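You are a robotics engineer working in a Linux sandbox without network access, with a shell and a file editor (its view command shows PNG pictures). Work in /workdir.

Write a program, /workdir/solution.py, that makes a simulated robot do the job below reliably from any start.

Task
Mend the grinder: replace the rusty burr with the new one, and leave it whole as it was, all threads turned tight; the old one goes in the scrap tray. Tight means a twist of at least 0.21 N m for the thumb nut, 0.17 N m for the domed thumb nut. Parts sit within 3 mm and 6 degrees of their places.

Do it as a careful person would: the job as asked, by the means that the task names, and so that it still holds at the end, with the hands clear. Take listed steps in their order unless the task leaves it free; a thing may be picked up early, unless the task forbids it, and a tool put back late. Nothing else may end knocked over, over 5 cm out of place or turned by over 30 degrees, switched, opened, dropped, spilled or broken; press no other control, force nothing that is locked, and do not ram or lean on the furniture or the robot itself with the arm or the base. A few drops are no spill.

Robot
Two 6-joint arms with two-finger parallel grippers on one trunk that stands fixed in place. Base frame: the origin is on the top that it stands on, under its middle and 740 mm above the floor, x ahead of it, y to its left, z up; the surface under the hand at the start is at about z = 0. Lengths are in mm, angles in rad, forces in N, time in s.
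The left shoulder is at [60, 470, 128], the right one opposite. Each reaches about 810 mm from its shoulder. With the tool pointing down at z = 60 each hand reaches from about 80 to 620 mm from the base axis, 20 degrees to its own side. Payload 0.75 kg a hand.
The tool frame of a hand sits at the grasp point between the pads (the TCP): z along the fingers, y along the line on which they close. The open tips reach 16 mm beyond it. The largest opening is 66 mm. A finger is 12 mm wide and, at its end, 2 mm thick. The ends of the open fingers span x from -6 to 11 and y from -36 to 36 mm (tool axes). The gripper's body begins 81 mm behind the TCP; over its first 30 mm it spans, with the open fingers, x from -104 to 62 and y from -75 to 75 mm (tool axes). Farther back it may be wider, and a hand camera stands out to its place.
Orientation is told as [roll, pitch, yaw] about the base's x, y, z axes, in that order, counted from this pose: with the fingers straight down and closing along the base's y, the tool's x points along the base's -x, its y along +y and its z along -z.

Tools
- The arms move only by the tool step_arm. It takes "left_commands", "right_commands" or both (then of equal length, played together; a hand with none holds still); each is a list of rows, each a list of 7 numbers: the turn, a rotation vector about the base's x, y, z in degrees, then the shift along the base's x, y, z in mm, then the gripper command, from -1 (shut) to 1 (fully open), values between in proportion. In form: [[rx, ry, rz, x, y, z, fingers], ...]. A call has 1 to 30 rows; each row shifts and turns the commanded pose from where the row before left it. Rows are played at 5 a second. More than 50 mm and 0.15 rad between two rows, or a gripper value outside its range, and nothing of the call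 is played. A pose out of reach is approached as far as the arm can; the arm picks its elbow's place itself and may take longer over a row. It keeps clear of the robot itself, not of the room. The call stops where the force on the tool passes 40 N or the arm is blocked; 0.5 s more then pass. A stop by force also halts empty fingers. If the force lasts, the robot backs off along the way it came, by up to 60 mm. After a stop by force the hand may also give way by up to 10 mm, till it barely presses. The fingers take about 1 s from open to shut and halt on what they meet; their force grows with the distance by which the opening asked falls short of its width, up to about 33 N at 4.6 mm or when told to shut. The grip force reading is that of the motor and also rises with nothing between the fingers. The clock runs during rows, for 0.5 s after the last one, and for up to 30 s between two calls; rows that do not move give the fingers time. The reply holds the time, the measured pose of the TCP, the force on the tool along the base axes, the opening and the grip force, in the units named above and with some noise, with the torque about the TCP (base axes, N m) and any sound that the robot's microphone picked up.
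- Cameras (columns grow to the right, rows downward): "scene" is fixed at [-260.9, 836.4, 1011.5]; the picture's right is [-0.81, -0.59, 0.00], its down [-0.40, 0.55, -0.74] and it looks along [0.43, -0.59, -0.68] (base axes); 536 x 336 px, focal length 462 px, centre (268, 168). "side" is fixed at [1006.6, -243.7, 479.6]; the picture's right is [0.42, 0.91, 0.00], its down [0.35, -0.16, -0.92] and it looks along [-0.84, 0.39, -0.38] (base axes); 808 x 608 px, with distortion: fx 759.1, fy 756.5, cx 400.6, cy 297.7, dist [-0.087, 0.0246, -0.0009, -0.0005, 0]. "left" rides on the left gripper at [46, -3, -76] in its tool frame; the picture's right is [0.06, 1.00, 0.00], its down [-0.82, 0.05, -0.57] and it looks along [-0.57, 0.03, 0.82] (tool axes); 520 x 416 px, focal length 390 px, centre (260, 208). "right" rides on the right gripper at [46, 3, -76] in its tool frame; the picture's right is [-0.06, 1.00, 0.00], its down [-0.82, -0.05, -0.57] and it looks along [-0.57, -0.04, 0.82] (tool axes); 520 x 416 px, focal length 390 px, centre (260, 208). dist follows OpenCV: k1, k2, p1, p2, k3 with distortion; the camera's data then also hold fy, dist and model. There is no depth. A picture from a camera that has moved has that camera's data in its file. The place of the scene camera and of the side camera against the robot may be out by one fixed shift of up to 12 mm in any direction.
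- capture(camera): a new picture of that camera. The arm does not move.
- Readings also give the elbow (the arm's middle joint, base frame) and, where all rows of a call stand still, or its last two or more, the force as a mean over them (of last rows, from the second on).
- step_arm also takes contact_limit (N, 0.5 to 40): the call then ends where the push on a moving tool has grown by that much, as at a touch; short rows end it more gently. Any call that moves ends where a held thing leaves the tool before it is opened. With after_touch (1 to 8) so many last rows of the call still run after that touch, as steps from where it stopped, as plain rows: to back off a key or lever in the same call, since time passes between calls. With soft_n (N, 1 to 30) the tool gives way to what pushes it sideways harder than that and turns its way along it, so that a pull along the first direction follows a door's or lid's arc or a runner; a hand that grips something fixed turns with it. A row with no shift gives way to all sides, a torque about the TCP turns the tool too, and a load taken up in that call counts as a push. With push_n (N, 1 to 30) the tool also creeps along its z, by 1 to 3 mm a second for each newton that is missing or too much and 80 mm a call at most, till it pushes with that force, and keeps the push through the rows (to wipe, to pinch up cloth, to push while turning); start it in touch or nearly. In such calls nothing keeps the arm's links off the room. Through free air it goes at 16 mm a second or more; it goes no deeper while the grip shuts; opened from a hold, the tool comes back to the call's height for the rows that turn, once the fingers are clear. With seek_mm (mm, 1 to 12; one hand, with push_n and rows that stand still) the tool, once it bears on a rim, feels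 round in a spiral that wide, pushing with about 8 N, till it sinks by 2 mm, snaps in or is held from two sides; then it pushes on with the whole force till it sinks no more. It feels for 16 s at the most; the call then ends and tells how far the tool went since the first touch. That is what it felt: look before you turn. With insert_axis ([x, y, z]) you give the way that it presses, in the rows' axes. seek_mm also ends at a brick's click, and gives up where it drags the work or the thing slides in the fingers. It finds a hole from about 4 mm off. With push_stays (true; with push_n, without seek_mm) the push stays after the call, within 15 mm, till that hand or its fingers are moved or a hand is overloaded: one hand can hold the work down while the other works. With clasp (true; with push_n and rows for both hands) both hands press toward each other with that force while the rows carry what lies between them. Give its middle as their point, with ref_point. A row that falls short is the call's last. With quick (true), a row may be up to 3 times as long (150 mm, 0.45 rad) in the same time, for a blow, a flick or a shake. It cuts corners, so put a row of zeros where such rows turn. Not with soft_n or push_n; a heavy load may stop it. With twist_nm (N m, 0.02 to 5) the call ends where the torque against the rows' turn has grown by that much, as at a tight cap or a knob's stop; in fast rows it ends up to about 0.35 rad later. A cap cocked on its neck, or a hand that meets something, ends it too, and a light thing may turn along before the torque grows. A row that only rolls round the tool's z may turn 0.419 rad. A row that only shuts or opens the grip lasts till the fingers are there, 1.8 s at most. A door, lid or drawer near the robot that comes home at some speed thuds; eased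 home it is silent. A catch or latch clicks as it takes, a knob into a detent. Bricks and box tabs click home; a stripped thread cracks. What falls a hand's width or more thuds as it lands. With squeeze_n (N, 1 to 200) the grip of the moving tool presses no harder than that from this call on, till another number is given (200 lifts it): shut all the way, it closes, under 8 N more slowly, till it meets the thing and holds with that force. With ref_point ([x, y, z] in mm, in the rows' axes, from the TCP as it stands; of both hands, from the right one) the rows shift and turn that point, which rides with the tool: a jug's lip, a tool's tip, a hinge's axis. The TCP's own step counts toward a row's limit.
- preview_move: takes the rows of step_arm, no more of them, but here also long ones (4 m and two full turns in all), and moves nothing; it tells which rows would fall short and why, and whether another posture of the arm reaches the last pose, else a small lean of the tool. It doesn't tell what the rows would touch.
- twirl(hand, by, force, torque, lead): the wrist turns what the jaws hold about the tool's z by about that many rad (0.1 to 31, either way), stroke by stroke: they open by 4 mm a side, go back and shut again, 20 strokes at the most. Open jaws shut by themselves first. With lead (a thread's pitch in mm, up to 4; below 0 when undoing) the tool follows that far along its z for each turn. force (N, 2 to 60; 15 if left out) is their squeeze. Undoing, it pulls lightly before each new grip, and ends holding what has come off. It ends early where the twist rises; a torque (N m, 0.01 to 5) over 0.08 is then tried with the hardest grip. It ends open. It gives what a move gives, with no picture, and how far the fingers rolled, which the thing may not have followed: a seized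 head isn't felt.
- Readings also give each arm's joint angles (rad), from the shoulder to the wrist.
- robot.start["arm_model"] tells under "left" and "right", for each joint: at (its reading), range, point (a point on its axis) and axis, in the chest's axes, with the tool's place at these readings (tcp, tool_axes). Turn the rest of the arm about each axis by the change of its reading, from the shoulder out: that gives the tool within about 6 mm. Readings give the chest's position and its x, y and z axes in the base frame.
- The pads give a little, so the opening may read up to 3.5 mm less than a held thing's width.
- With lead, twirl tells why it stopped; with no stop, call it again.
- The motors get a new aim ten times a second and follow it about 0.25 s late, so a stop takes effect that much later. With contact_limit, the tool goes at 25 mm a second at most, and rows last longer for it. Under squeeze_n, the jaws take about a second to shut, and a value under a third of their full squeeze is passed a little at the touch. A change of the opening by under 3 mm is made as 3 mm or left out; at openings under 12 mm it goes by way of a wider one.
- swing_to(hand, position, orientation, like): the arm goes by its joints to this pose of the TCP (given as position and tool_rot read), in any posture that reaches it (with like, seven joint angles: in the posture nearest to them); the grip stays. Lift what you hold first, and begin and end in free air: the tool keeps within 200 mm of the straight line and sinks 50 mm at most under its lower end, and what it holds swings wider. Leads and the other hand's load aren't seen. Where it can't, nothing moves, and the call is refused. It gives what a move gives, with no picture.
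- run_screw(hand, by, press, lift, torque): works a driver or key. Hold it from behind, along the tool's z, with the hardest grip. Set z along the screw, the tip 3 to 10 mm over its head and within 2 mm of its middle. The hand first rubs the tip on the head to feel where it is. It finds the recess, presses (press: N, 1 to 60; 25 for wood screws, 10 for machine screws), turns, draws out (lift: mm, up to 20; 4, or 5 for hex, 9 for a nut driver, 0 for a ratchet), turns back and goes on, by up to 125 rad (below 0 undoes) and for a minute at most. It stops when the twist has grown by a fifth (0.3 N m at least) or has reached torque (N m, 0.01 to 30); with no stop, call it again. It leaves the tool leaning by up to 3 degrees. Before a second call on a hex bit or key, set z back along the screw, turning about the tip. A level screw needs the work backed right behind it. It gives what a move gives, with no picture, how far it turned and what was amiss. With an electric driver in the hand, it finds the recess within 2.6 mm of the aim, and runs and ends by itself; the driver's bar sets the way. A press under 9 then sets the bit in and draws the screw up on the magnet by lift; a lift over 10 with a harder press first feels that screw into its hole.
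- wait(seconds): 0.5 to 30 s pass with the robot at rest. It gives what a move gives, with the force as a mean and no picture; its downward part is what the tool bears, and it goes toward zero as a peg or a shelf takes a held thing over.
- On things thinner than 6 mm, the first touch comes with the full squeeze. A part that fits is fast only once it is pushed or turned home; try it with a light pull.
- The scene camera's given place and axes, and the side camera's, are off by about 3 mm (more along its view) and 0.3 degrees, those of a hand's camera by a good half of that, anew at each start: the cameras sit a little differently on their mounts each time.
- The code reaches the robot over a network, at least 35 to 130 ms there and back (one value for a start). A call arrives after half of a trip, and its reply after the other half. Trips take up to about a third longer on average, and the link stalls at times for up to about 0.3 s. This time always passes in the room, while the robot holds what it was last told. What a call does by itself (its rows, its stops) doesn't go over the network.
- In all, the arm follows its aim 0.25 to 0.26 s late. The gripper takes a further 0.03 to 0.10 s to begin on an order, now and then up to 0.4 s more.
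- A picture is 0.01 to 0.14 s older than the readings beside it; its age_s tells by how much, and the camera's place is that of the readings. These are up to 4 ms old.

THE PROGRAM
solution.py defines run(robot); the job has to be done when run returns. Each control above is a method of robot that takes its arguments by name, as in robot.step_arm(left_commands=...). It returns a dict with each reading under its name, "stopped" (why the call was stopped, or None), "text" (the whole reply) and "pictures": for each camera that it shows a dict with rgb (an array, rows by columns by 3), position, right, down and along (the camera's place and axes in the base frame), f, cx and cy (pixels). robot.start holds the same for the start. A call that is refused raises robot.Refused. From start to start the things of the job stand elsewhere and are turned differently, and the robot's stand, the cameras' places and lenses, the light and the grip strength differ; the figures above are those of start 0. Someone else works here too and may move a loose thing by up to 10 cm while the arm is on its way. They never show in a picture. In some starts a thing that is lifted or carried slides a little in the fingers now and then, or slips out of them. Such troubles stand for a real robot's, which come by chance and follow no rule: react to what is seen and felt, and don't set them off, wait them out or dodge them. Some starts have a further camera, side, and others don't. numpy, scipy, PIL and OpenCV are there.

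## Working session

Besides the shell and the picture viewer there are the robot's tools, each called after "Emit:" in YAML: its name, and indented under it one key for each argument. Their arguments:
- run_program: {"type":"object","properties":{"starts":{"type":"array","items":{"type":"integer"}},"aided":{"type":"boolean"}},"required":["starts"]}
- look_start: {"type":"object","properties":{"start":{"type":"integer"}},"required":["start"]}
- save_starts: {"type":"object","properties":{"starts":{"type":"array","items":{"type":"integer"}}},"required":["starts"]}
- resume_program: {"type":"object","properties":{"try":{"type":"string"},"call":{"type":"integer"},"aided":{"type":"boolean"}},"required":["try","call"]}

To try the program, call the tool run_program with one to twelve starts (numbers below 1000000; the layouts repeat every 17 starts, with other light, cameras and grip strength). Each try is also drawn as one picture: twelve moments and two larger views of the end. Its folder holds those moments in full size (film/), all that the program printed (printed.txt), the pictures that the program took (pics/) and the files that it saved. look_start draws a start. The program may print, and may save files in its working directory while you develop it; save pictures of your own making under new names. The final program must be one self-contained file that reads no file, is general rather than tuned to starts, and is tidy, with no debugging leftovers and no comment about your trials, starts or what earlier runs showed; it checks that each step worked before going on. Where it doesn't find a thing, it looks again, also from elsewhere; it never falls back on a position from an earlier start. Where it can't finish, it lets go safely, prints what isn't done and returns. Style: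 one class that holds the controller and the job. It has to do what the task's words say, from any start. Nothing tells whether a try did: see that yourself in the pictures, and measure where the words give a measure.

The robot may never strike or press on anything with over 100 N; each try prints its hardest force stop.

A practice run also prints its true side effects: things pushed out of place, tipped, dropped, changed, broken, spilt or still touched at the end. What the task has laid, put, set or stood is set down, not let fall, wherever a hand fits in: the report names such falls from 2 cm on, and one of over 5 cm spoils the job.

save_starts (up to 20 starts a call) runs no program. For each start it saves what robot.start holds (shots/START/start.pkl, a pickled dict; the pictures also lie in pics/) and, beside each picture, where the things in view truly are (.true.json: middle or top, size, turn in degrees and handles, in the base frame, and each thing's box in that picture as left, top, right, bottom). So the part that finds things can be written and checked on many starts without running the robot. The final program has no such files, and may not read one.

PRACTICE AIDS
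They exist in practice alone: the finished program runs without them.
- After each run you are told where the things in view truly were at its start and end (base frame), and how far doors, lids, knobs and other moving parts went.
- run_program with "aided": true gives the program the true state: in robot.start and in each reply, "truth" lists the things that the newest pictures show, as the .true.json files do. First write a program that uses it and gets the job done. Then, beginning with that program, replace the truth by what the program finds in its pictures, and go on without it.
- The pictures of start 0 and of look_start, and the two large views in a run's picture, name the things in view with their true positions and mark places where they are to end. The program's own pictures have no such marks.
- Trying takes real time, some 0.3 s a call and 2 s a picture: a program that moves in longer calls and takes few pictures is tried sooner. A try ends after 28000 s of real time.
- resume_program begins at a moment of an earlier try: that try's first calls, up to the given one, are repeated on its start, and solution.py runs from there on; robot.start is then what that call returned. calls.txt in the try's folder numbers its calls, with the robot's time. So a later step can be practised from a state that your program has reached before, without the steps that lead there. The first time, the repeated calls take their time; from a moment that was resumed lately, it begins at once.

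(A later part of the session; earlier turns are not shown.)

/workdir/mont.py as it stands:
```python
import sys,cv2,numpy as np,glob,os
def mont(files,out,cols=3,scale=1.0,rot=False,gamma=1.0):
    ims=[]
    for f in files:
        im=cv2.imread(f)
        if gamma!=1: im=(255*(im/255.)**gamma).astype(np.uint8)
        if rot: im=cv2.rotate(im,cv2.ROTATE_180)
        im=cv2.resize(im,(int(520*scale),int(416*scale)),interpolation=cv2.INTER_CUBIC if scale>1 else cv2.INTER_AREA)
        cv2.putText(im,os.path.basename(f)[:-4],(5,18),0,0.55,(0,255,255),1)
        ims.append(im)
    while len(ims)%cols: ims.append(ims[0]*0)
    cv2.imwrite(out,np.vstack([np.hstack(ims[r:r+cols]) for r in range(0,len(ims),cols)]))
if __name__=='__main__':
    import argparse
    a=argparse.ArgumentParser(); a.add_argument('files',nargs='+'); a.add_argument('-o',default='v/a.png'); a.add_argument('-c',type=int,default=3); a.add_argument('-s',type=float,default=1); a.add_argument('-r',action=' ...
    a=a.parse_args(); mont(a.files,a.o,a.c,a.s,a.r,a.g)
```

Emit:
run_program:
  starts: [5]
  aided: true

```text
start 5: the program ran to its end; ended at 124 s after 146 calls; force stops 0; side effects: none; picture: runs/003_start5/film.png
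truly, at the start (base frame, mm): spice grinder body middle [340.0, 92.0, 92.0], turned -95.0 degrees; new burr middle [167.0, 252.0, 19.0], turned -166.0 degrees; grinding ring middle [340.0, 92.0, 100.0], turned -95.0 degrees; grinder hopper middle [340.0, 92.0, 130.0], turned -95.0 degrees; grinder crank middle [305.0, 95.0, 172.0], turned -95.0 degrees; thumb nut middle [345.0, 156.0, 122.0], turned -95.0 degrees; thumb nut middle [335.0, 28.0, 122.0], turned -95.0 degrees; domed thumb nut middle [340.0, 92.0, 176.0], turned -93.0 degrees; rusty burr middle [340.0, 92.0, 103.0], turned -95.0 degrees; sumac scrap top [335.0, -220.0, 16.0], turned -90.0 degrees; grey work board middle [335.0, 30.0, 10.0], turned -90.0 degrees; scrap tray middle [335.0, -220.0, 22.0], turned -90.0 degrees; leaflet middle [605.0, 45.0, 133.0], turned -90.0 degrees
truly, at the end (base frame, mm): spice grinder body middle [340.0, 92.0, 92.0], turned -95.0 degrees; new burr middle [167.0, 252.0, 19.0], turned -166.0 degrees; grinding ring middle [340.0, 92.0, 100.0], turned -95.0 degrees; grinder hopper middle [340.0, 92.0, 130.0], turned -95.0 degrees; grinder crank middle [305.0, 95.0, 172.0], turned -95.0 degrees; thumb nut middle [345.0, 156.0, 122.0], turned -95.0 degrees; thumb nut middle [335.0, 28.0, 122.0], turned -95.0 degrees; domed thumb nut middle [340.0, 92.0, 176.0], turned -93.0 degrees; rusty burr middle [340.0, 92.0, 103.0], turned -95.0 degrees; sumac scrap top [335.0, -220.0, 16.0], turned -90.0 degrees; grey work board middle [335.0, 30.0, 10.0], turned -90.0 degrees; leaflet middle [605.0, 45.0, 133.0], turned -90.0 degrees; scrap tray middle [335.0, -220.0, 22.0], turned -90.0 degrees
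  6.9] dq [  5.1   2.8  18.9 -16.9 -27.4  -0.6] tau*10 [  1.2 -19.6 -18.    1.3  -2.2   0.3] 0.0 None
hold left [337.2 131.9 225. ] err [-2.6  1.4  5.7] dq [  4.6   2.9  14.8 -15.7 -25.   -0.9] tau*10 [  5.2 -16.7 -17.5   3.3  -3.4   0.3] 0.0 None
view left [304.4 133.6 270. ] err [  2.6  -1.1 -12.8] dq [ 12.3 -26.8  -5.8 -18.7  -1.7  11.5] tau*10 [-4.  24.3 22.3 -2.5  2.5 -0.6] 0.0 None
hold left [304.4 133.6 270. ] err [  1.8  -1.2 -11. ] dq [  9.7 -26.7   0.3 -16.9  -8.1   7.2] tau*10 [-2.3 21.1 13.1 -0.8 -3.  -0.4] 0.0 None
view left [310.7 119.3 225. ] err [-0.7  1.7  6.5] dq [  9.5   9.2   8.4 -18.3 -12.1   9.9] tau*10 [ -0.  -14.9 -16.2   0.5  -3.1  -0.3] 0.0 None
hold left [310.7 119.3 225. ] err [-0.6  1.6  5.7] dq [  9.7   7.5   8.2 -18.7 -12.1  10.1] tau*10 [  1.  -19.7 -17.9   1.   -1.7  -0.2] 0.0 None
view left [299. 120. 270.] err [ 0.6  1.8 -3.1] dq [  7.1   3.2 -15.2  -7.5   6.9  10.5] tau*10 [-3.7 20.9 37.8 -1.  18.2 -0.5] 0.0 None
hold left [299. 120. 270.] err [ 0.6  1.7 -2.9] dq [  6.9   2.7 -13.8  -7.6   6.    5.4] tau*10 [ 0.2 15.4 30.1  0.3 16.2 -0.4] 0.0 None
view left [300.  92. 225.] err [-0.2  2.5  5.8] dq [ 5.8 17.9 -7.3 -7.   4.   5.1] tau*10 [ -1.2 -13.8 -16.9   0.1  -4.6  -0.4] 0.0 None
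hold left [300.  92. 225.] err [-0.3  1.8  4.9] dq [ 4.  17.  -9.  -5.3  7.7  3.5] tau*10 [ -2.3 -19.1 -18.7  -0.8  -3.5  -0.4] 0.0 None
view left [304.4 106.4 270. ] err [-2.6  0.9 -4.7] dq [ -7.7   7.1 -26.9   9.   11.3   3.3] tau*10 [ 2.8 22.4 38.8  1.8 19.5 -0.4] 0.0 None
hold left [304.4 106.4 270. ] err [-2.5  1.  -4.3] dq [ -7.8   6.7 -24.9  10.    9.5   1.5] tau*10 [ 3.1 21.1 35.9  2.2 17.7 -0.6] 0.0 None
view left [310.7  64.7 225. ] err [-3.2  4.6 -0.4] dq [ -4.6  21.2 -35.4   9.3   9.2  -4.2] tau*10 [-1.5 20.6 47.  -0.2 33.1 -0.4] 0.0 None
hold left [310.7  64.7 225. ] err [-3.2  3.8 -0.6] dq [ -5.6  19.2 -32.8   9.5   9.7  -5.1] tau*10 [-0.7 16.7 45.3  0.5 33.9 -0.4] 0.0 None
view left [317.6 100.1 270. ] err [ -0.8  -3.1 -15.9] dq [-12.7 -35.9   0.8  17.5 -14.3   4.5] tau*10 [ 2.1 29.8 20.2  1.4 -0.4 -0.4] 0.0 None
hold left [317.6 100.1 270. ] err [ -0.3  -2.9 -15. ] dq [-11.9 -34.4   1.5  18.4 -13.2   0.6] tau*10 [ 0.6 23.6 17.3  0.8  0.4 -0.8] 0.0 None
view left [337.2  52.1 225. ] err [-2.8  7.   1.2] dq [ -3.9  18.8 -28.5  18.   -9.8   1.7] tau*10 [-2.5 21.  45.7 -0.  37.  -0.6] 0.0 None
hold left [337.2  52.1 225. ] err [-2.4  5.2  1.2] dq [ -5.7  12.8 -18.1  19.2 -10.7   0.3] tau*10 [-1.1 22.4 45.1  0.1 35.  -0.5] 0.0 None
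```

```bash
cd /workdir; cat runs/003*/printed.txt | cut -c1-200 | sed 's/ None//; s/left //; s/  */ /g'
```

```text
 right [ 260. -300. 330.] err [3.5 2.7 3.2] dq [ 4.3 -19.3 29.3 -5. -12.6 5.6] tau*10 [ 1.5 0. -26.8 1. -19.4 0.6] 0.0
 [300. 200. 260.] err [ 0.8 -1.7 -3.2] dq [ 6.9 -24.4 18.7 -15.4 -22.7 -3.1] tau*10 [ -0.2 -4.7 -36.8 -0.4 -22.1 0.4] 0.0
hold [300. 200. 260.] err [ 1.2 -1.2 -3.6] dq [ 8.7 -24.6 17.6 -15.4 -22.4 0.7] tau*10 [ 1.7 -2.1 -35.5 0.8 -22.6 0.6] 0.0
hold [300. 200. 260.] err [ 1.2 -1.4 -3.6] dq [ 8.3 -25.1 18.2 -15.4 -22.6 0.3] tau*10 [ 3.6 -2.1 -34. 1.5 -21.8 0. ] 0.0
hold [300. 200. 260.] err [ 1.1 -1.2 -3.7] dq [ 8.5 -24.3 17. -15.4 -22. 0.5] tau*10 [ 0.4 -3.5 -29.9 -0.3 -17.7 0.1] 0.0
hold [300. 200. 260.] err [ 1.1 -1.1 -3.7] dq [ 8.7 -24. 16.6 -15.4 -21.9 -1.3] tau*10 [ 2.9 -0.8 -27.6 1.7 -17.5 0.3] 0.0
hold5 [300. 200. 260.] err [ 1. -0.2 -3.8] dq [ 11. -20.1 11.5 -17.1 -18.8 7.9] tau*10 [ 1.5 -1.7 -29.5 0.1 -18.3 0.3] 0.0
j0 1 [298.9 199. 260. ] err [ 2.1 0.9 -3.8] dq [ 15.2 -19.9 11.2 -17.1 -18.7 8.1] tau*10 [ -0.3 0.8 -16.1 -0.9 -10.8 0. ] 0.0
j0 1 [297.8 198.1 260. ] err [ 2. 0.7 -3.7] dq [ 14.7 -20. 11.6 -17.1 -19.1 7.6] tau*10 [ -2.6 0.9 -21.4 -1.8 -13.7 0.1] 0.0
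j0 1 [296.7 197.1 260. ] err [ 1.2 0.2 -3.7] dq [ 12. -18.2 9.5 -17. -16.7 7.9] tau*10 [ -2.9 -6.8 -36.9 -2.2 -20.4 -0.1] 0.0
j0 1 [295.6 196.2 260. ] err [ 1.4 -0.1 -3.9] dq [ 12. -19.2 10. -17. -16.3 6.9] tau*10 [ -3.9 -2.3 -34.1 -2.5 -21.2 0.1] 0.0
j0 1 [294.6 195.3 260. ] err [ 1.9 0.5 -3.9] dq [ 14.4 -18.8 9.6 -17. -16.2 7.3] tau*10 [ -4. -5. -31. -2.5 -17.2 -0.1] 0.0
j0 -1 [295.6 196.2 260. ] err [ 0.9 -0.2 -3.5] dq [ 10.7 -18.5 10.5 -17. -17.5 9.6] tau*10 [ 2.4 6.4 -11.8 1.2 -12.2 0.3] 0.0
j0 -1 [296.7 197.1 260. ] err [ 0.3 -1. -3.8] dq [ 7.9 -18.6 9.6 -16.9 -15.5 8.8] tau*10 [ -0.6 -1. -30.6 -0.8 -19.2 -0.1] 0.0
j0 -1 [297.8 198.1 260. ] err [ 0.5 -0.8 -3.9] dq [ 8.8 -17.7 8.2 -16.9 -14. 8.7] tau*10 [ 2.2 -2.5 -28.4 1. -17.2 -0.2] 0.0
j0 -1 [298.9 199. 260. ] err [-0.1 -1. -3.8] dq [ 7.1 -17.7 8.6 -16.9 -15.3 9. ] tau*10 [ 0.4 -5.2 -30.1 0.2 -16.8 0.2] 0.0
j0 -1 [300. 200. 260.] err [ 0.4 -0.6 -3.9] dq [ 9. -17.7 8.2 -16.9 -15. 9.9] tau*10 [ 2.8 2. -16.7 0.9 -11.2 -0. ] 0.0
j0 -1 [301.1 201. 260. ] err [ 0.6 -0.4 -3.7] dq [ 9.9 -16.3 7.2 -16.9 -13.4 8.8] tau*10 [ -1.3 5.6 -11.2 -1.2 -9.6 0.5] 0.0
j0 -1 [302.2 201.9 260. ] err [ 0.1 -0.7 -3.7] dq [ 8.7 -16.1 7. -17.8 -13.3 10.6] tau*10 [ 0.2 1.9 -18.9 -0.4 -12.6 -0. ] 0.0
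j0 -1 [303.2 202.9 260. ] err [ 0.9 -1.1 -3.9] dq [ 9.4 -16. 6.2 -17.7 -8.6 10.4] tau*10 [ -0.4 -6. -35.3 -0.6 -20.1 -0.1] 0.0
j0 -1 [304.3 203.9 260. ] err [ 1. -0.7 -3.8] dq [ 10.5 -15.3 5.6 -17.6 -8.9 13.4] tau*10 [ 4.2 1.1 -16.5 2.2 -12.4 0.7] 0.0
j0 1 [303.2 202.9 260. ] err [ 2.1 0.4 -3.7] dq [ 14.6 -15. 5.7 -17.6 -9.2 13.6] tau*10 [ 1.9 1.2 -20.1 0.1 -14.9 -0.2] 0.0
j0 1 [302.2 201.9 260. ] err [ 2.7 1.2 -3.7] dq [ 17.5 -14.6 5.2 -17.7 -9. 12.4] tau*10 [ -2.3 -1.4 -18.8 -2.2 -12.6 -0.5] 0.0
j0 1 [301.1 201. 260. ] err [ 1.5 0.7 -3.5] dq [ 14.2 -14.3 5.4 -17.8 -11.6 10.1] tau*10 [ -3.1 8. -5.7 -1.8 -10.9 0.5] 0.0
j0 1 [300. 200. 260.] err [ 1.5 0.7 -3.6] dq [ 14.7 -14.2 5. -18.8 -11.2 10.4] tau*10 [-4.7 7.7 1.5 -3.1 -5.8 -0. ] 0.0
j1 1 [300.3 199.6 258.6] err [ 1.1 1.1 -2.1] dq [ 14.5 -10. 5.1 -18.8 -11.5 10.2] tau*10 [-4.1 3.2 -9.7 -2.9 -9. 0.2] 0.0
j1 1 [300.7 199.2 257.1] err [ 0.7 1.5 -0.5] dq [ 14.5 -6.1 5.5 -18.8 -11.8 10.2] tau*10 [ 0.6 1.6 -5.8 -0.1 -3.6 -0.1] 0.0
j1 1 [301. 198.8 255.7] err [0.3 1.9 1. ] dq [ 14.3 -1.9 5.6 -18.8 -12.1 10. ] tau*10 [-1.3 0.9 0.8 -1.2 -1.5 -0.2] 0.0
j1 1 [301.4 198.5 254.2] err [-0.1 2.1 2.4] dq [ 14.1 1.9 5.5 -18.8 -11.8 9.8] tau*10 [-5. -3.3 -6.9 -3.1 -0.8 -0.1] 0.0
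j1 1 [301.7 198.1 252.7] err [-0.4 2.5 3.9] dq [ 14.1 5.9 5.5 -18.8 -11.8 10.8] tau*10 [-0.9 0.7 10.9 -1.1 5.6 -0.6] 0.0
j1 -1 [301.4 198.5 254.2] err [-0.3 2.5 2.5] dq [ 13.9 1.3 6.6 -17.9 -15.3 10.7] tau*10 [-1.9 -0.9 1.5 -1.5 2.9 0. ] 0.0
j1 -1 [301. 198.8 255.7] err [0.1 2.1 1. ] dq [ 13.7 -2.3 6.1 -17.8 -14.2 10.5] tau*10 [ 1. 1.4 -6.4 -0.5 -5.1 -0.3] 0.0
j1 -1 [300.7 199.2 257.1] err [ 0.4 1.6 -0.4] dq [ 13.5 -6.5 6.4 -17.8 -14.3 10.4] tau*10 [ -1.4 -1.8 -11.9 -0.9 -5.6 0.1] 0.0
j1 -1 [300.3 199.6 258.6] err [ 0.8 1.2 -1.9] dq [ 13.5 -10.5 6.4 -17.8 -14.3 10.4] tau*10 [-5.1 4.1 0.3 -3.6 -2.7 -0.2] 0.0
j1 -1 [300. 200. 260.] err [ 1. 0.8 -3.2] dq [ 13.3 -14.3 6.5 -17.8 -14.6 10.2] tau*10 [-0.8 11. 13.2 -1.2 0.8 0.1] 0.0
j1 -1 [299.6 200.4 261.4] err [ 1.5 0.1 -4.5] dq [ 12.9 -18. 6.4 -17.8 -12.8 9.8] tau*10 [ -3.1 0.8 -18.7 -1.9 -12.7 0.4] 0.0
j1 -1 [299.3 200.8 262.9] err [ 1.7 -0.2 -5.9] dq [ 12.9 -21.6 6.2 -17.8 -13.1 9.8] tau*10 [-0.4 10. -0.6 -0.8 -8.4 -0. ] 0.0
j1 -1 [298.9 201.2 264.3] err [ 1.7 -0.3 -5.4] dq [ 10.9 -19.9 5.7 -14.5 -11.4 10.2] tau*10 [ -2.5 3.8 -16.5 -1.2 -13.5 0. ] 0.0
j1 -1 [298.6 201.6 265.8] err [ 1.4 -0.4 -6.5] dq [ 11.4 -23.9 7. -16.6 -15.6 10.3] tau*10 [ 0.7 10.4 -5.7 -0.4 -10. 0. ] 0.0
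j1 1 [298.9 201.2 264.3] err [ 0.9 0.2 -3.5] dq [ 11.8 -14.7 5.8 -17.4 -12.6 10.7] tau*10 [ 1.3 12.4 12. 0.3 -0.2 0.1] 0.0
j1 1 [299.3 200.8 262.9] err [ 0.4 0.7 -2. ] dq [ 11.7 -10.2 5.6 -17.4 -12.8 10.6] tau*10 [-0.1 0.9 -8.1 -0.6 -4.7 0.2] 0.0
j1 1 [299.6 200.4 261.4] err [ 0.7 0.1 -0.5] dq [ 11. -6.7 6.2 -17.3 -7.9 10. ] tau*10 [ 0.8 -0.5 -2.9 0.3 -3.5 0.3] 0.0
j1 1 [300. 200. 260.] err [0.1 0.8 0.9] dq [ 11.8 -2.8 6.3 -18.3 -9.9 10.6] tau*10 [-3.1 0.6 -5.9 -2.1 -4.6 0.3] 0.0
j2 1 [299.6 200.5 258.8] err [0.1 0.6 1.4] dq [ 11.5 -0.9 5.6 -18.3 -7.1 10.4] tau*10 [ -0.1 -10.9 -26.8 0.1 -11.1 0. ] 0.0
j2 1 [299.1 201. 257.6] err [0.5 0.2 2.5] dq [ 11.5 -1.1 9.5 -18.4 -7.8 10.4] tau*10 [ 3.1 -8. -17.9 2. -9.4 0.2] 0.0
j2 1 [298.7 201.5 256.4] err [0.5 0.5 1.6] dq [ 12.3 -2.8 8.5 -18.6 -9.1 11.1] tau*10 [ -1.7 -6.8 -24.9 -0.6 -11.9 0. ] 0.0
j2 1 [298.2 202. 255.3] err [0.4 0.2 2.1] dq [ 11.5 -2.8 10.4 -18.7 -10. 10.3] tau*10 [ 0.5 -7.7 -23.2 0.3 -13. -0. ] 0.0
j2 1 [297.7 202.5 254.1] err [0.5 0.4 1.7] dq [ 11.5 -3. 9.2 -17.9 -9.7 10.4] tau*10 [ 2.9 -8.7 -26.9 2.2 -13.1 0.4] 0.0
j2 -1 [298.2 202. 255.3] err [-0.1 1. 0.4] dq [ 11.5 -2.4 4.3 -17.9 -9.2 10.4] tau*10 [ 1.9 6. 8. 0.5 0.3 -0.1] 0.0
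j2 -1 [298.7 201.5 256.4] err [-1.1 2.1 -0.7] dq [ 12.2 -2.5 0.2 -19. -13.2 10.9] tau*10 [ 2.4 8.4 19.1 1.1 6.7 -0.2] 0.0
j2 -1 [299.1 201. 257.6] err [-1.5 2.6 -1.6] dq [ 12.2 -2.6 -2.7 -19. -14.2 10.9] tau*10 [ 1.7 12.6 29.9 0. 12.8 -0. ] 0.0
j2 -1 [299.6 200.5 258.8] err [-1.6 2.3 -1.1] dq [ 11.4 -1.3 -2.4 -18.8 -12.7 10.2] tau*10 [-1.5 10.8 15.8 -1.5 7. 0.3] 0.0
j2 -1 [300. 200. 260.] err [-1. 2. -0.7] dq [ 11.9 -2.8 0.9 -18.6 -13.5 10.6] tau*10 [ 1.6 14.8 35.1 0.1 15.1 0.4] 0.0
j2 -1 [300.4 199.5 261.2] err [-1.3 2.4 -1.5] dq [ 11.9 -2.1 -2.7 -18.6 -12.7 10.6] tau*10 [ 2.4 15.9 32.6 0.6 13.1 0.3] 0.0
j2 -1 [300.9 199. 262.4] err [-1. 2.2 -1. ] dq [ 11.6 -2.9 0.1 -17.4 -13.6 10.5] tau*10 [ 3.1 12.9 32.8 0.8 14.5 0.1] 0.0
j2 -1 [301.3 198.5 263.6] err [-1.5 2.6 -1.7] dq [ 11.2 -1.8 -3.6 -17.3 -13.1 10.1] tau*10 [ 1.9 13.6 30.7 0.4 12.3 0.6] 0.0
j2 -1 [301.8 198. 264.8] err [-1.4 2.4 -1.5] dq [ 11. -2.1 -2.5 -17.2 -12.9 9.9] tau*10 [-0.5 15. 36.6 -1.1 16. -0.2] 0.0
j2 1 [301.3 198.5 263.6] err [-0.9 1.8 -0.1] dq [ 10.8 -2.4 2.6 -17.2 -13.6 9.7] tau*10 [-1.2 5.5 15.8 -1.4 9. 0.2] 0.0
j2 1 [300.9 199. 262.4] err [-0.4 1.2 1.2] dq [ 10.8 -1.6 5.9 -17.1 -11.8 9.7] tau*10 [-0.9 3.7 6. -1.5 -0.1 -0.1] 0.0
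j2 1 [300.4 199.5 261.2] err [-0. 0.7 2.4] dq [ 10.6 -1.4 9.6 -17.1 -11.7 9.5] tau*10 [ -2.3 -6.8 -18.6 -1.1 -9. -0.2] 0.0
j2 1 [300. 200. 260.] err [0.1 0.5 3.5] dq [ 10.6 -1.9 14. -17.2 -14.5 9.5] tau*10 [-2.3 -4.7 -7.1 -1.6 -4.5 -0.2] 0.0
j3 1 [298.8 198.9 260. ] err [0.7 1.2 3.4] dq [ 8.6 -1.5 13.2 -9.2 -14. 7.5] tau*10 [ -5. -9.3 -13.8 -2.8 -4.4 -0.1] 0.0
j3 1 [297.6 197.9 260. ] err [0.8 1. 3.1] dq [ 8. -1.8 12.4 -8.3 -12.8 8. ] tau*10 [ -3.3 -10.8 -23.6 -2.4 -8.6 0.1] 0.0
j3 1 [296.4 196.8 260.1] err [0.6 0.9 3. ] dq [ 9. -2.7 13.3 -11.4 -14.4 7.6] tau*10 [ -0.2 -7.9 -20. -0.5 -7.8 0.3] 0.0
j3 1 [295.2 195.8 260.1] err [0.5 1.1 3. ] dq [ 9.3 -1.6 11.7 -11.4 -13.7 8.9] tau*10 [ -2.1 -8.4 -17.7 -1.1 -5.8 0.1] 0.0
j3 1 [294.1 194.7 260.2] err [0.5 1.1 2.8] dq [ 9.4 -1.6 11.2 -11.5 -12.9 8.1] tau*10 [ -4.7 -6. -19.7 -3. -8.5 -0.1] 0.0
j3 -1 [295.2 195.8 260.1] err [-0.5 0. 2.2] dq [ 9.5 -0.2 7.1 -19.4 -8.2 8.5] tau*10 [ -0. -14.6 -28.7 0.1 -10.3 0.2] 0.0
j3 -1 [296.4 196.8 260.1] err [-0.8 -0.1 2. ] dq [ 9.3 -2.8 9.8 -20.5 -12.5 8.9] tau*10 [ 1.6 -1.6 -4.9 1.7 -4.4 0. ] 0.0
j3 -1 [297.6 197.9 260. ] err [-1. -0.5 1.4] dq [ 8.8 -3.2 8.1 -21.5 -10.6 7.3] tau*10 [ -0.6 -11.4 -28.5 0.9 -11.9 0.5] 0.0
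j3 -1 [298.8 198.9 260. ] err [-0.6 -0. 1.5] dq [ 9.8 -1.9 7.1 -20.3 -9.2 9.5] tau*10 [-1.7 -1.1 -5.6 -0.3 -2.6 0. ] 0.0
j3 -1 [300. 200. 260.] err [-1. -0. 1.3] dq [ 9.6 -1.1 5.5 -21.3 -8.7 8.2] tau*10 [ 0.9 -2.8 -4.9 1.1 -1. -0.1] 0.0
j3 -1 [301.2 201.1 260. ] err [-1.2 -0.2 1.1] dq [ 9.5 -1.2 5. -22.2 -8.4 8.8] tau*10 [ 1.6 2. -3.8 1.2 -3.6 0. ] 0.0
j3 -1 [302.4 202.1 260. ] err [-0.6 0.2 1.2] dq [ 10.8 -2. 6.4 -21.2 -9.3 9.2] tau*10 [ 1.3 -0.7 -4.8 1.3 -2.3 -0.1] 0.0
j3 -1 [303.6 203.2 260.1] err [-0.6 0.2 1. ] dq [ 10.9 -2.1 6.2 -21.1 -9.2 10.2] tau*10 [ 3. -1.8 -6.7 2.5 -2.9 -0. ] 0.0
j3 -1 [304.7 204.2 260.1] err [-0.5 0.4 1.1] dq [ 10.6 -2.1 6.5 -20.1 -9.8 10. ] tau*10 [-0.7 2.9 3.6 0.2 -0.1 0. ] 0.0
j3 1 [303.6 203.2 260.1] err [0.7 1.5 1.1] dq [ 11. -2.1 6.5 -12.1 -9.8 10.4] tau*10 [-1.3 -1.5 -5.4 -1.4 -3. 0. ] 0.0
j3 1 [302.4 202.1 260. ] err [1. 1.7 1. ] dq [ 11.4 -2.7 6.6 -11.2 -10.1 10. ] tau*10 [-1.4 -0.3 -5.1 -1.3 -3.6 -0.2] 0.0
j3 1 [301.2 201.1 260. ] err [0.6 1.2 1. ] dq [ 10.8 -1.9 5.7 -13.2 -8.6 9.2] tau*10 [-0.4 -3.9 -7. -1. -3. -0.1] 0.0
j3 1 [300. 200. 260.] err [0.3 1.3 1. ] dq [ 10.9 -0.8 4.2 -14.2 -8. 10.2] tau*10 [ 1.2 -4.2 -6.1 -0.1 -2.2 -0.1] 0.0
j4 1 [298.9 201.2 260. ] err [0.8 0.6 0.8] dq [ 10.7 -2.2 5.2 -14.4 -5.6 9.9] tau*10 [-2.4 -0.9 -4.8 -1. -4.9 0.4] 0.0
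j4 1 [297.9 202.4 260. ] err [0.5 0.6 0.8] dq [ 10.4 -1.6 4.4 -14.7 -5.4 9.5] tau*10 [-3.7 -2.7 -9.9 -2.2 -7.8 -0.4] 0.0
j4 1 [296.8 203.6 260.1] err [0.8 0.4 0.7] dq [ 10.7 -2. 4.8 -15. -4.3 9.7] tau*10 [ 1.8 -4. -8. 1. -5.3 -0.1] 0.0
j4 1 [295.8 204.8 260.1] err [0.4 0.5 0.9] dq [ 10.5 -3. 6.5 -15.4 -8. 9.2] tau*10 [-4. 0.7 -0.4 -2.7 -2.9 -0.1] 0.0
j4 1 [294.7 206. 260.2] err [0.7 0.5 0.8] dq [ 11.2 -2.2 5.4 -15.5 -5.7 9.8] tau*10 [-0.6 -3.2 -7.9 -0.5 -5.5 -0. ] 0.0
j4 -1 [295.8 204.8 260.1] err [-0.5 1.7 0.9] dq [ 11. -2. 5.1 -15.5 -13.6 9.6] tau*10 [-1.2 6.4 13.2 -1.1 5.2 0. ] 0.0
j4 -1 [296.8 203.6 260.1] err [-0.7 2.2 0.8] dq [ 11.2 -2.2 5.1 -15.4 -16.4 10. ] tau*10 [-1.4 -5.4 -4. -1.4 2.3 -0. ] 0.0
j4 -1 [297.9 202.4 260. ] err [-1. 2.5 1. ] dq [ 11.1 -1.6 4.9 -15.1 -17.8 9.9] tau*10 [-1.9 1. 0.9 -1.3 2.1 -0.1] 0.0
j4 -1 [298.9 201.2 260. ] err [-1.1 2.6 1. ] dq [ 10.7 -1.7 5.1 -14.9 -19. 9.7] tau*10 [-0.2 1.7 9.5 -0.9 7.5 -0.2] 0.0
j4 -1 [300. 200. 260.] err [-0.2 1.2 0.9] dq [ 9.7 -2.6 6.1 -14.4 -12. 9. ] tau*10 [ -3.3 -9.2 -18.9 -1.9 -6. 0.1] 0.0
j4 -1 [301.1 198.8 260. ] err [-0.3 1.6 0.7] dq [ 11.3 -2.7 5.5 -16.2 -13.3 10.4] tau*10 [-1.3 -2.9 -4.1 -1.2 0.7 -0.1] 0.0
j4 -1 [302.1 197.6 260. ] err [-0.9 2. 0.7] dq [ 10.5 -2.2 5. -16. -16.2 9.8] tau*10 [-2. 0.1 -4.7 -1.6 -1.8 -0.2] 0.0
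j4 -1 [303.2 196.4 260.1] err [-1. 2.3 0.6] dq [ 10.8 -2. 4.7 -15.8 -17.1 10.2] tau*10 [-2.1 1.2 5.6 -1.8 5.5 0.1] 0.0
j4 -1 [304.2 195.2 260.1] err [-1. 2.2 0.7] dq [ 10.3 -2.2 5.2 -15.5 -17.4 9.8] tau*10 [-0.1 -0.1 -1.3 -0.4 0.9 0. ] 0.0
j4 1 [303.2 196.4 260.1] err [0.3 0.6 0.7] dq [ 10.1 -1.2 3.9 -15.4 -5.2 9.7] tau*10 [-0.1 6.4 7.9 -0.2 0.2 0.6] 0.0
j4 1 [302.1 197.6 260. ] err [0.3 0.7 0.7] dq [ 10.4 -1.5 4. -15.7 -6. 9.8] tau*10 [ 1. -5.3 -14.4 0.9 -7.5 -0. ] 0.0
j4 1 [301.1 198.8 260. ] err [0.4 0.8 0.8] dq [ 11.1 -2.3 5.4 -16. -7.6 10.4] tau*10 [-1.5 -1.6 -1.6 -0.8 -2.2 -0. ] 0.0
j4 1 [300. 200. 260.] err [0.8 0.3 0.7] dq [ 11.1 -1.6 4.2 -16.1 -3.1 10.3] tau*10 [-0.2 -1.7 -9.2 -0.2 -7.7 -0.4] 0.0
j5 1 [300. 200. 260.] err [-0.1 0.9 0.7] dq [ 10.5 -2. 4.7 -16.4 -9. 10.5] tau*10 [-0.2 3.9 5.2 -0.4 -0.5 -0.1] 0.0
j5 1 [300. 200. 260.] err [-0.1 0.9 0.7] dq [ 10.5 -1.9 4.6 -16.4 -8.9 11.6] tau*10 [ 0.9 0.4 -4.3 0.1 -2.7 -0.2] 0.0
j5 1 [300. 200. 260.] err [-0.1 0.9 0.7] dq [ 9.4 -1.9 4.6 -14.5 -8.9 11.7] tau*10 [-1.9 -2.8 -7.1 -1.5 -3.1 -0.2] 0.0
j5 1 [300. 200. 260.] err [-0.2 0.9 0.7] dq [ 9.2 -1.7 4.3 -14.5 -8.8 14.5] tau*10 [ 0.6 -0.8 -5.9 -0.1 -3.2 -0.2] 0.0
j5 1 [300. 200. 260.] err [-0.2 1. 0.7] dq [ 9.5 -2.6 5.5 -14.7 -10.8 10.8] tau*10 [ 1.6 0.9 4.1 -0. 0.6 -0.6] 0.0
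j5 -1 [300. 200. 260.] err [-0.2 1. 0.7] dq [ 9.4 -1.3 3.9 -14.6 -8.6 7.7] tau*10 [4.6 1.6 6.8 2.3 2.1 0.2] 0.0
j5 -1 [300. 200. 260.] err [-0.1 1. 0.8] dq [ 10.7 -1.6 4.5 -16.5 -8.9 5.8] tau*10 [-1.4 -3.2 -9. -0.8 -4.7 0.2] 0.0
j5 -1 [300. 200. 260.] err [-0.1 1. 0.7] dq [ 10.2 -1.6 4.2 -15.5 -8.7 2.3] tau*10 [ 1.2 -2.2 -6.2 0.5 -3.5 -0. ] 0.0
j5 -1 [300. 200. 260.] err [-0.1 1. 0.7] dq [ 10.7 -1.7 4.3 -16.4 -8.8 3.7] tau*10 [ 0.3 -0. 4.5 -0.2 1.5 0.3] 0.0
j5 -1 [300. 200. 260.] err [-0.1 1. 0.8] dq [ 10.7 -1.8 4.7 -16.4 -9.3 -0.3] tau*10 [-1.1 2. 2.8 -0.9 -1.2 0.7] 0.0
j5 -1 [300. 200. 260.] err [-0.2 1. 0.8] dq [ 10.4 -1.7 4.6 -16.3 -9.5 5.5] tau*10 [-2. -0.9 -8.5 -1.2 -5.5 0.4] 0.0
j5 -1 [300. 200. 260.] err [-0.2 1. 0.8] dq [ 10.4 -1.8 4.7 -16.3 -9.6 2.5] tau*10 [ 0.8 -2.6 -5.5 0.1 -2.3 0.2] 0.0
j5 -1 [300. 200. 260.] err [-0.2 1.1 0.8] dq [ 10.5 -1.6 4.5 -16.2 -9.7 2.6] tau*10 [ 0.8 -2.6 -5.5 0.5 -2. 0.2] 0.0
j5 -1 [300. 200. 260.] err [-0.2 1.1 0.7] dq [ 10.5 -1.6 4.2 -16.1 -9.5 3.6] tau*10 [-2.2 4.8 5.7 -1.5 0.3 0.3] 0.0
j5 1 [300. 200. 260.] err [-0.2 1.1 0.8] dq [ 10.5 -1.7 4.6 -16.1 -9.8 11.6] tau*10 [ 0.4 1.8 2.6 -0.4 -1.1 -0.3] 0.0
j5 1 [300. 200. 260.] err [-0.2 1.1 0.8] dq [ 10.5 -1.6 4.5 -16.2 -9.7 12.6] tau*10 [-0.9 -3.2 -7.8 -1.1 -3.3 -0.3] 0.0
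j5 1 [300. 200. 260.] err [-0.2 1.1 0.8] dq [ 10.5 -1.6 4.5 -16.2 -9.6 15.6] tau*10 [ 3.7 -4.1 -8.7 1.8 -3.4 -0.3] 0.0
j5 1 [300. 200. 260.] err [-0.2 1.2 0.7] dq [ 10.8 -1.1 3.6 -16.3 -9. 11.9] tau*10 [-0.4 -4.5 -9.6 -0.4 -3.8 -0.3] 0.0
view [317.6 139.9 270. ] err [-0.8 3.7 2. ] dq [ 11.7 -1.8 9.2 -16.7 -24.4 -3.1] tau*10 [-3.3 17.1 42.5 -1.6 24.7 -0.2] 0.0
hold [317.6 139.9 270. ] err [-0.6 3.4 2.1] dq [ 11.7 -3.3 11.7 -16.7 -25.4 -2.2] tau*10 [-0.7 14.9 40.9 -0.1 24.9 0.1] 0.0
view [337.2 131.9 225. ] err [-2.5 1.2 6.9] dq [ 5.1 2.8 18.9 -16.9 -27.4 -0.6] tau*10 [ 1.2 -19.6 -18. 1.3 -2.2 0.3] 0.0
hold [337.2 131.9 225. ] err [-2.6 1.4 5.7] dq [ 4.6 2.9 14.8 -15.7 -25. -0.9] tau*10 [ 5.2 -16.7 -17.5 3.3 -3.4 0.3] 0.0
view [304.4 133.6 270. ] err [ 2.6 -1.1 -12.8] dq [ 12.3 -26.8 -5.8 -18.7 -1.7 11.5] tau*10 [-4. 24.3 22.3 -2.5 2.5 -0.6] 0.0
hold [304.4 133.6 270. ] err [ 1.8 -1.2 -11. ] dq [ 9.7 -26.7 0.3 -16.9 -8.1 7.2] tau*10 [-2.3 21.1 13.1 -0.8 -3. -0.4] 0.0
view [310.7 119.3 225. ] err [-0.7 1.7 6.5] dq [ 9.5 9.2 8.4 -18.3 -12.1 9.9] tau*10 [ -0. -14.9 -16.2 0.5 -3.1 -0.3] 0.0
hold [310.7 119.3 225. ] err [-0.6 1.6 5.7] dq [ 9.7 7.5 8.2 -18.7 -12.1 10.1] tau*10 [ 1. -19.7 -17.9 1. -1.7 -0.2] 0.0
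view [299. 120. 270.] err [ 0.6 1.8 -3.1] dq [ 7.1 3.2 -15.2 -7.5 6.9 10.5] tau*10 [-3.7 20.9 37.8 -1. 18.2 -0.5] 0.0
hold [299. 120. 270.] err [ 0.6 1.7 -2.9] dq [ 6.9 2.7 -13.8 -7.6 6. 5.4] tau*10 [ 0.2 15.4 30.1 0.3 16.2 -0.4] 0.0
view [300. 92. 225.] err [-0.2 2.5 5.8] dq [ 5.8 17.9 -7.3 -7. 4. 5.1] tau*10 [ -1.2 -13.8 -16.9 0.1 -4.6 -0.4] 0.0
hold [300. 92. 225.] err [-0.3 1.8 4.9] dq [ 4. 17. -9. -5.3 7.7 3.5] tau*10 [ -2.3 -19.1 -18.7 -0.8 -3.5 -0.4] 0.0
view [304.4 106.4 270. ] err [-2.6 0.9 -4.7] dq [ -7.7 7.1 -26.9 9. 11.3 3.3] tau*10 [ 2.8 22.4 38.8 1.8 19.5 -0.4] 0.0
hold [304.4 106.4 270. ] err [-2.5 1. -4.3] dq [ -7.8 6.7 -24.9 10. 9.5 1.5] tau*10 [ 3.1 21.1 35.9 2.2 17.7 -0.6] 0.0
view [310.7 64.7 225. ] err [-3.2 4.6 -0.4] dq [ -4.6 21.2 -35.4 9.3 9.2 -4.2] tau*10 [-1.5 20.6 47. -0.2 33.1 -0.4] 0.0
hold [310.7 64.7 225. ] err [-3.2 3.8 -0.6] dq [ -5.6 19.2 -32.8 9.5 9.7 -5.1] tau*10 [-0.7 16.7 45.3 0.5 33.9 -0.4] 0.0
view [317.6 100.1 270. ] err [ -0.8 -3.1 -15.9] dq [-12.7 -35.9 0.8 17.5 -14.3 4.5] tau*10 [ 2.1 29.8 20.2 1.4 -0.4 -0.4] 0.0
hold [317.6 100.1 270. ] err [ -0.3 -2.9 -15. ] dq [-11.9 -34.4 1.5 18.4 -13.2 0.6] tau*10 [ 0.6 23.6 17.3 0.8 0.4 -0.8] 0.0
view [337.2 52.1 225. ] err [-2.8 7. 1.2] dq [ -3.9 18.8 -28.5 18. -9.8 1.7] tau*10 [-2.5 21. 45.7 -0. 37. -0.6] 0.0
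hold [337.2 52.1 225. ] err [-2.4 5.2 1.2] dq [ -5.7 12.8 -18.1 19.2 -10.7 0.3] tau*10 [-1.1 22.4 45.1 0.1 35. -0.5] 0.0
```

```bash
cd /workdir; python3 mont.py $(ls runs/003_start5/pics/*_left.png | tail -10) -s 1.0 -g 0.7 -c 4
```

```text
(no output)
```

View /workdir/v/a.png

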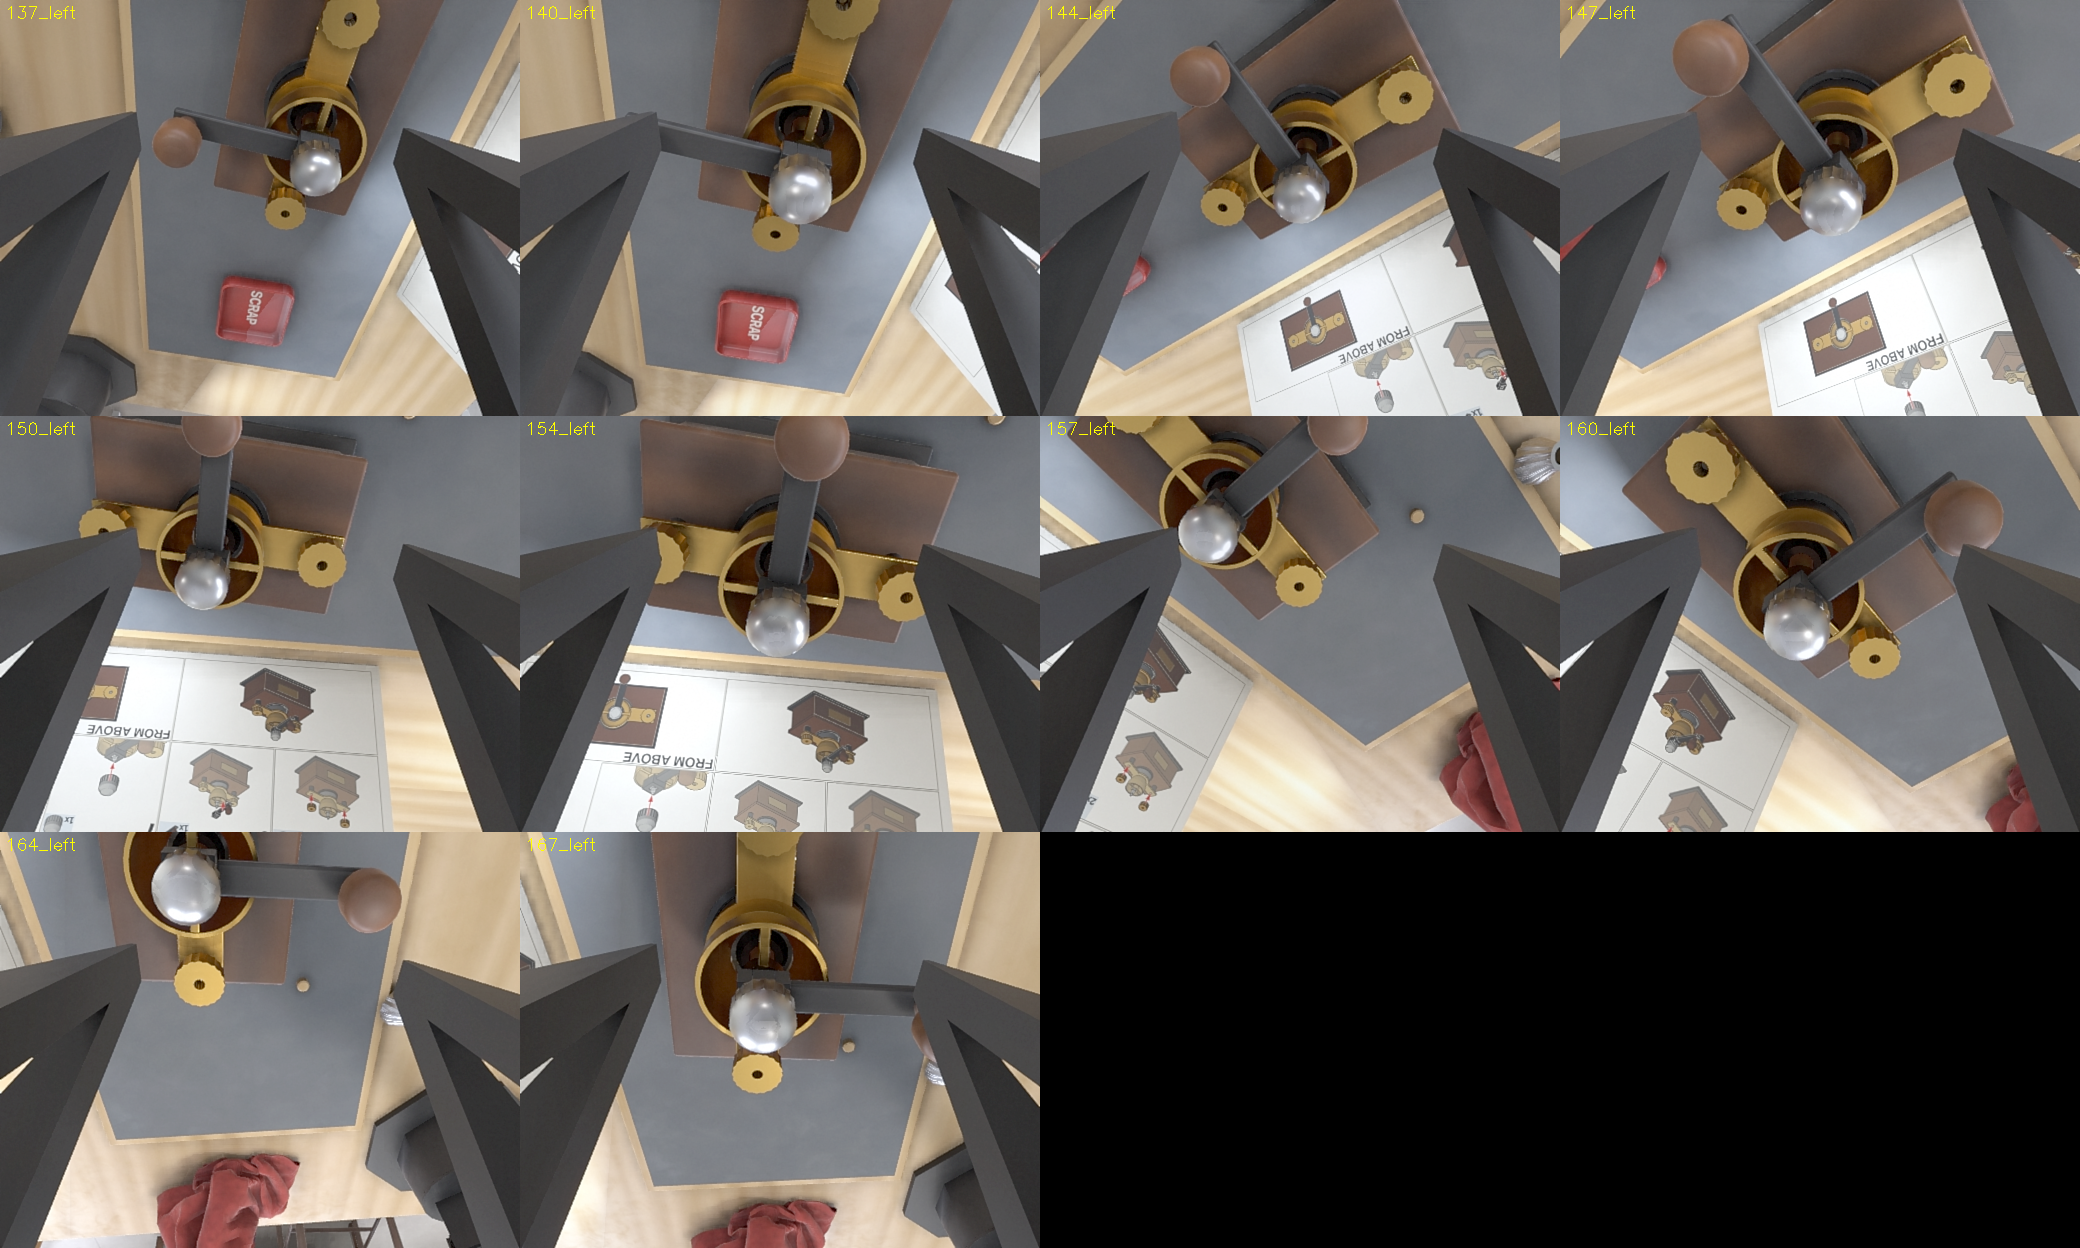

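```bash
cd /workdir; python3 -c "
import json,glob
for i in range(17):
    for f in glob.glob(f'shots/{i}/pics/*.true.json'):
        t=[t for t in json.load(open(f))['things'] if t['name']=='new burr']
        if t: print(i,t[0]); break
"; python3 mont.py runs/002_start5/pics/057_left.png runs/002_start5/pics/059_left.png runs/003_start5/pics/160_left.png runs/003_start5/pics/140_left.png -s 2 -g 0.6 -c 2
```

```text
0 {'name': 'new burr', 'centre': [251.0, 347.0, 25.0], 'size': [34.0, 34.0, 26.0], 'yaw': -138.0, 'tilt': 0, 'foot_top_z': [12.0, 38.0], 'box': [545, 327, 568, 341]}
1 {'name': 'new burr', 'centre': [211.0, 161.0, 25.0], 'size': [34.0, 34.0, 26.0], 'yaw': 47.0, 'tilt': 0, 'foot_top_z': [12.0, 38.0], 'box': [244, 341, 272, 369]}
2 {'name': 'new burr', 'centre': [280.0, 281.0, 25.0], 'size': [34.0, 34.0, 26.0], 'yaw': -171.0, 'tilt': 0, 'foot_top_z': [12.0, 38.0], 'box': [633, 373, 653, 383]}
3 {'name': 'new burr', 'centre': [275.0, 225.0, 25.0], 'size': [34.0, 34.0, 26.0], 'yaw': -144.0, 'tilt': 0, 'foot_top_z': [12.0, 38.0], 'box': [395, 492, 436, 535]}
4 {'name': 'new burr', 'centre': [250.0, 315.0, 25.0], 'size': [34.0, 34.0, 26.0], 'yaw': 59.0, 'tilt': 0, 'foot_top_z': [12.0, 38.0], 'box': [517, 428, 543, 456]}
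5 {'name': 'new burr', 'centre': [167.0, 252.0, 19.0], 'size': [34.0, 34.0, 26.0], 'yaw': -166.0, 'tilt': 29, 'foot_top_z': [-2.0, 41.0], 'box': [289, 338, 305, 355]}
6 {'name': 'new burr', 'centre': [180.0, 318.0, 25.0], 'size': [34.0, 34.0, 26.0], 'yaw': -104.0, 'tilt': 0, 'foot_top_z': [12.0, 38.0], 'box': [351, 290, 363, 306]}
7 {'name': 'new burr', 'centre': [213.0, 138.0, 25.0], 'size': [34.0, 34.0, 26.0], 'yaw': -26.0, 'tilt': 0, 'foot_top_z': [12.0, 38.0], 'box': [303, 486, 343, 528]}
8 {'name': 'new burr', 'centre': [232.0, 182.0, 25.0], 'size': [34.0, 34.0, 26.0], 'yaw': -4.0, 'tilt': 0, 'foot_top_z': [12.0, 38.0], 'box': [274, 343, 303, 371]}
9 {'name': 'new burr', 'centre': [196.0, 327.0, 25.0], 'size': [34.0, 34.0, 26.0], 'yaw': 6.0, 'tilt': 0, 'foot_top_z': [12.0, 38.0], 'box': [406, 440, 433, 471]}
10 {'name': 'new burr', 'centre': [163.0, 209.0, 25.0], 'size': [34.0, 34.0, 26.0], 'yaw': -18.0, 'tilt': 0, 'foot_top_z': [12.0, 38.0], 'box': [274, 484, 316, 528]}
11 {'name': 'new burr', 'centre': [182.0, 284.0, 25.0], 'size': [34.0, 34.0, 26.0], 'yaw': -96.0, 'tilt': 0, 'foot_top_z': [12.0, 38.0], 'box': [214, 371, 241, 397]}
12 {'name': 'new burr', 'centre': [228.0, 281.0, 25.0], 'size': [34.0, 34.0, 26.0], 'yaw': 131.0, 'tilt': 0, 'foot_top_z': [12.0, 38.0], 'box': [218, 354, 246, 380]}
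13 {'name': 'new burr', 'centre': [218.0, 253.0, 25.0], 'size': [34.0, 34.0, 26.0], 'yaw': 37.0, 'tilt': 0, 'foot_top_z': [12.0, 38.0], 'box': [312, 392, 332, 411]}
14 {'name': 'new burr', 'centre': [274.0, 341.0, 25.0], 'size': [34.0, 34.0, 26.0], 'yaw': 43.0, 'tilt': 0, 'foot_top_z': [12.0, 38.0], 'box': [341, 305, 357, 319]}
15 {'name': 'new burr', 'centre': [208.0, 155.0, 25.0], 'size': [34.0, 34.0, 26.0], 'yaw': 53.0, 'tilt': 0, 'foot_top_z': [12.0, 38.0], 'box': [299, 299, 308, 318]}
16 {'name': 'new burr', 'centre': [278.0, 325.0, 25.0], 'size': [34.0, 34.0, 26.0], 'yaw': 19.0, 'tilt': 0, 'foot_top_z': [12.0, 38.0], 'box': [310, 480, 354, 527]}
```

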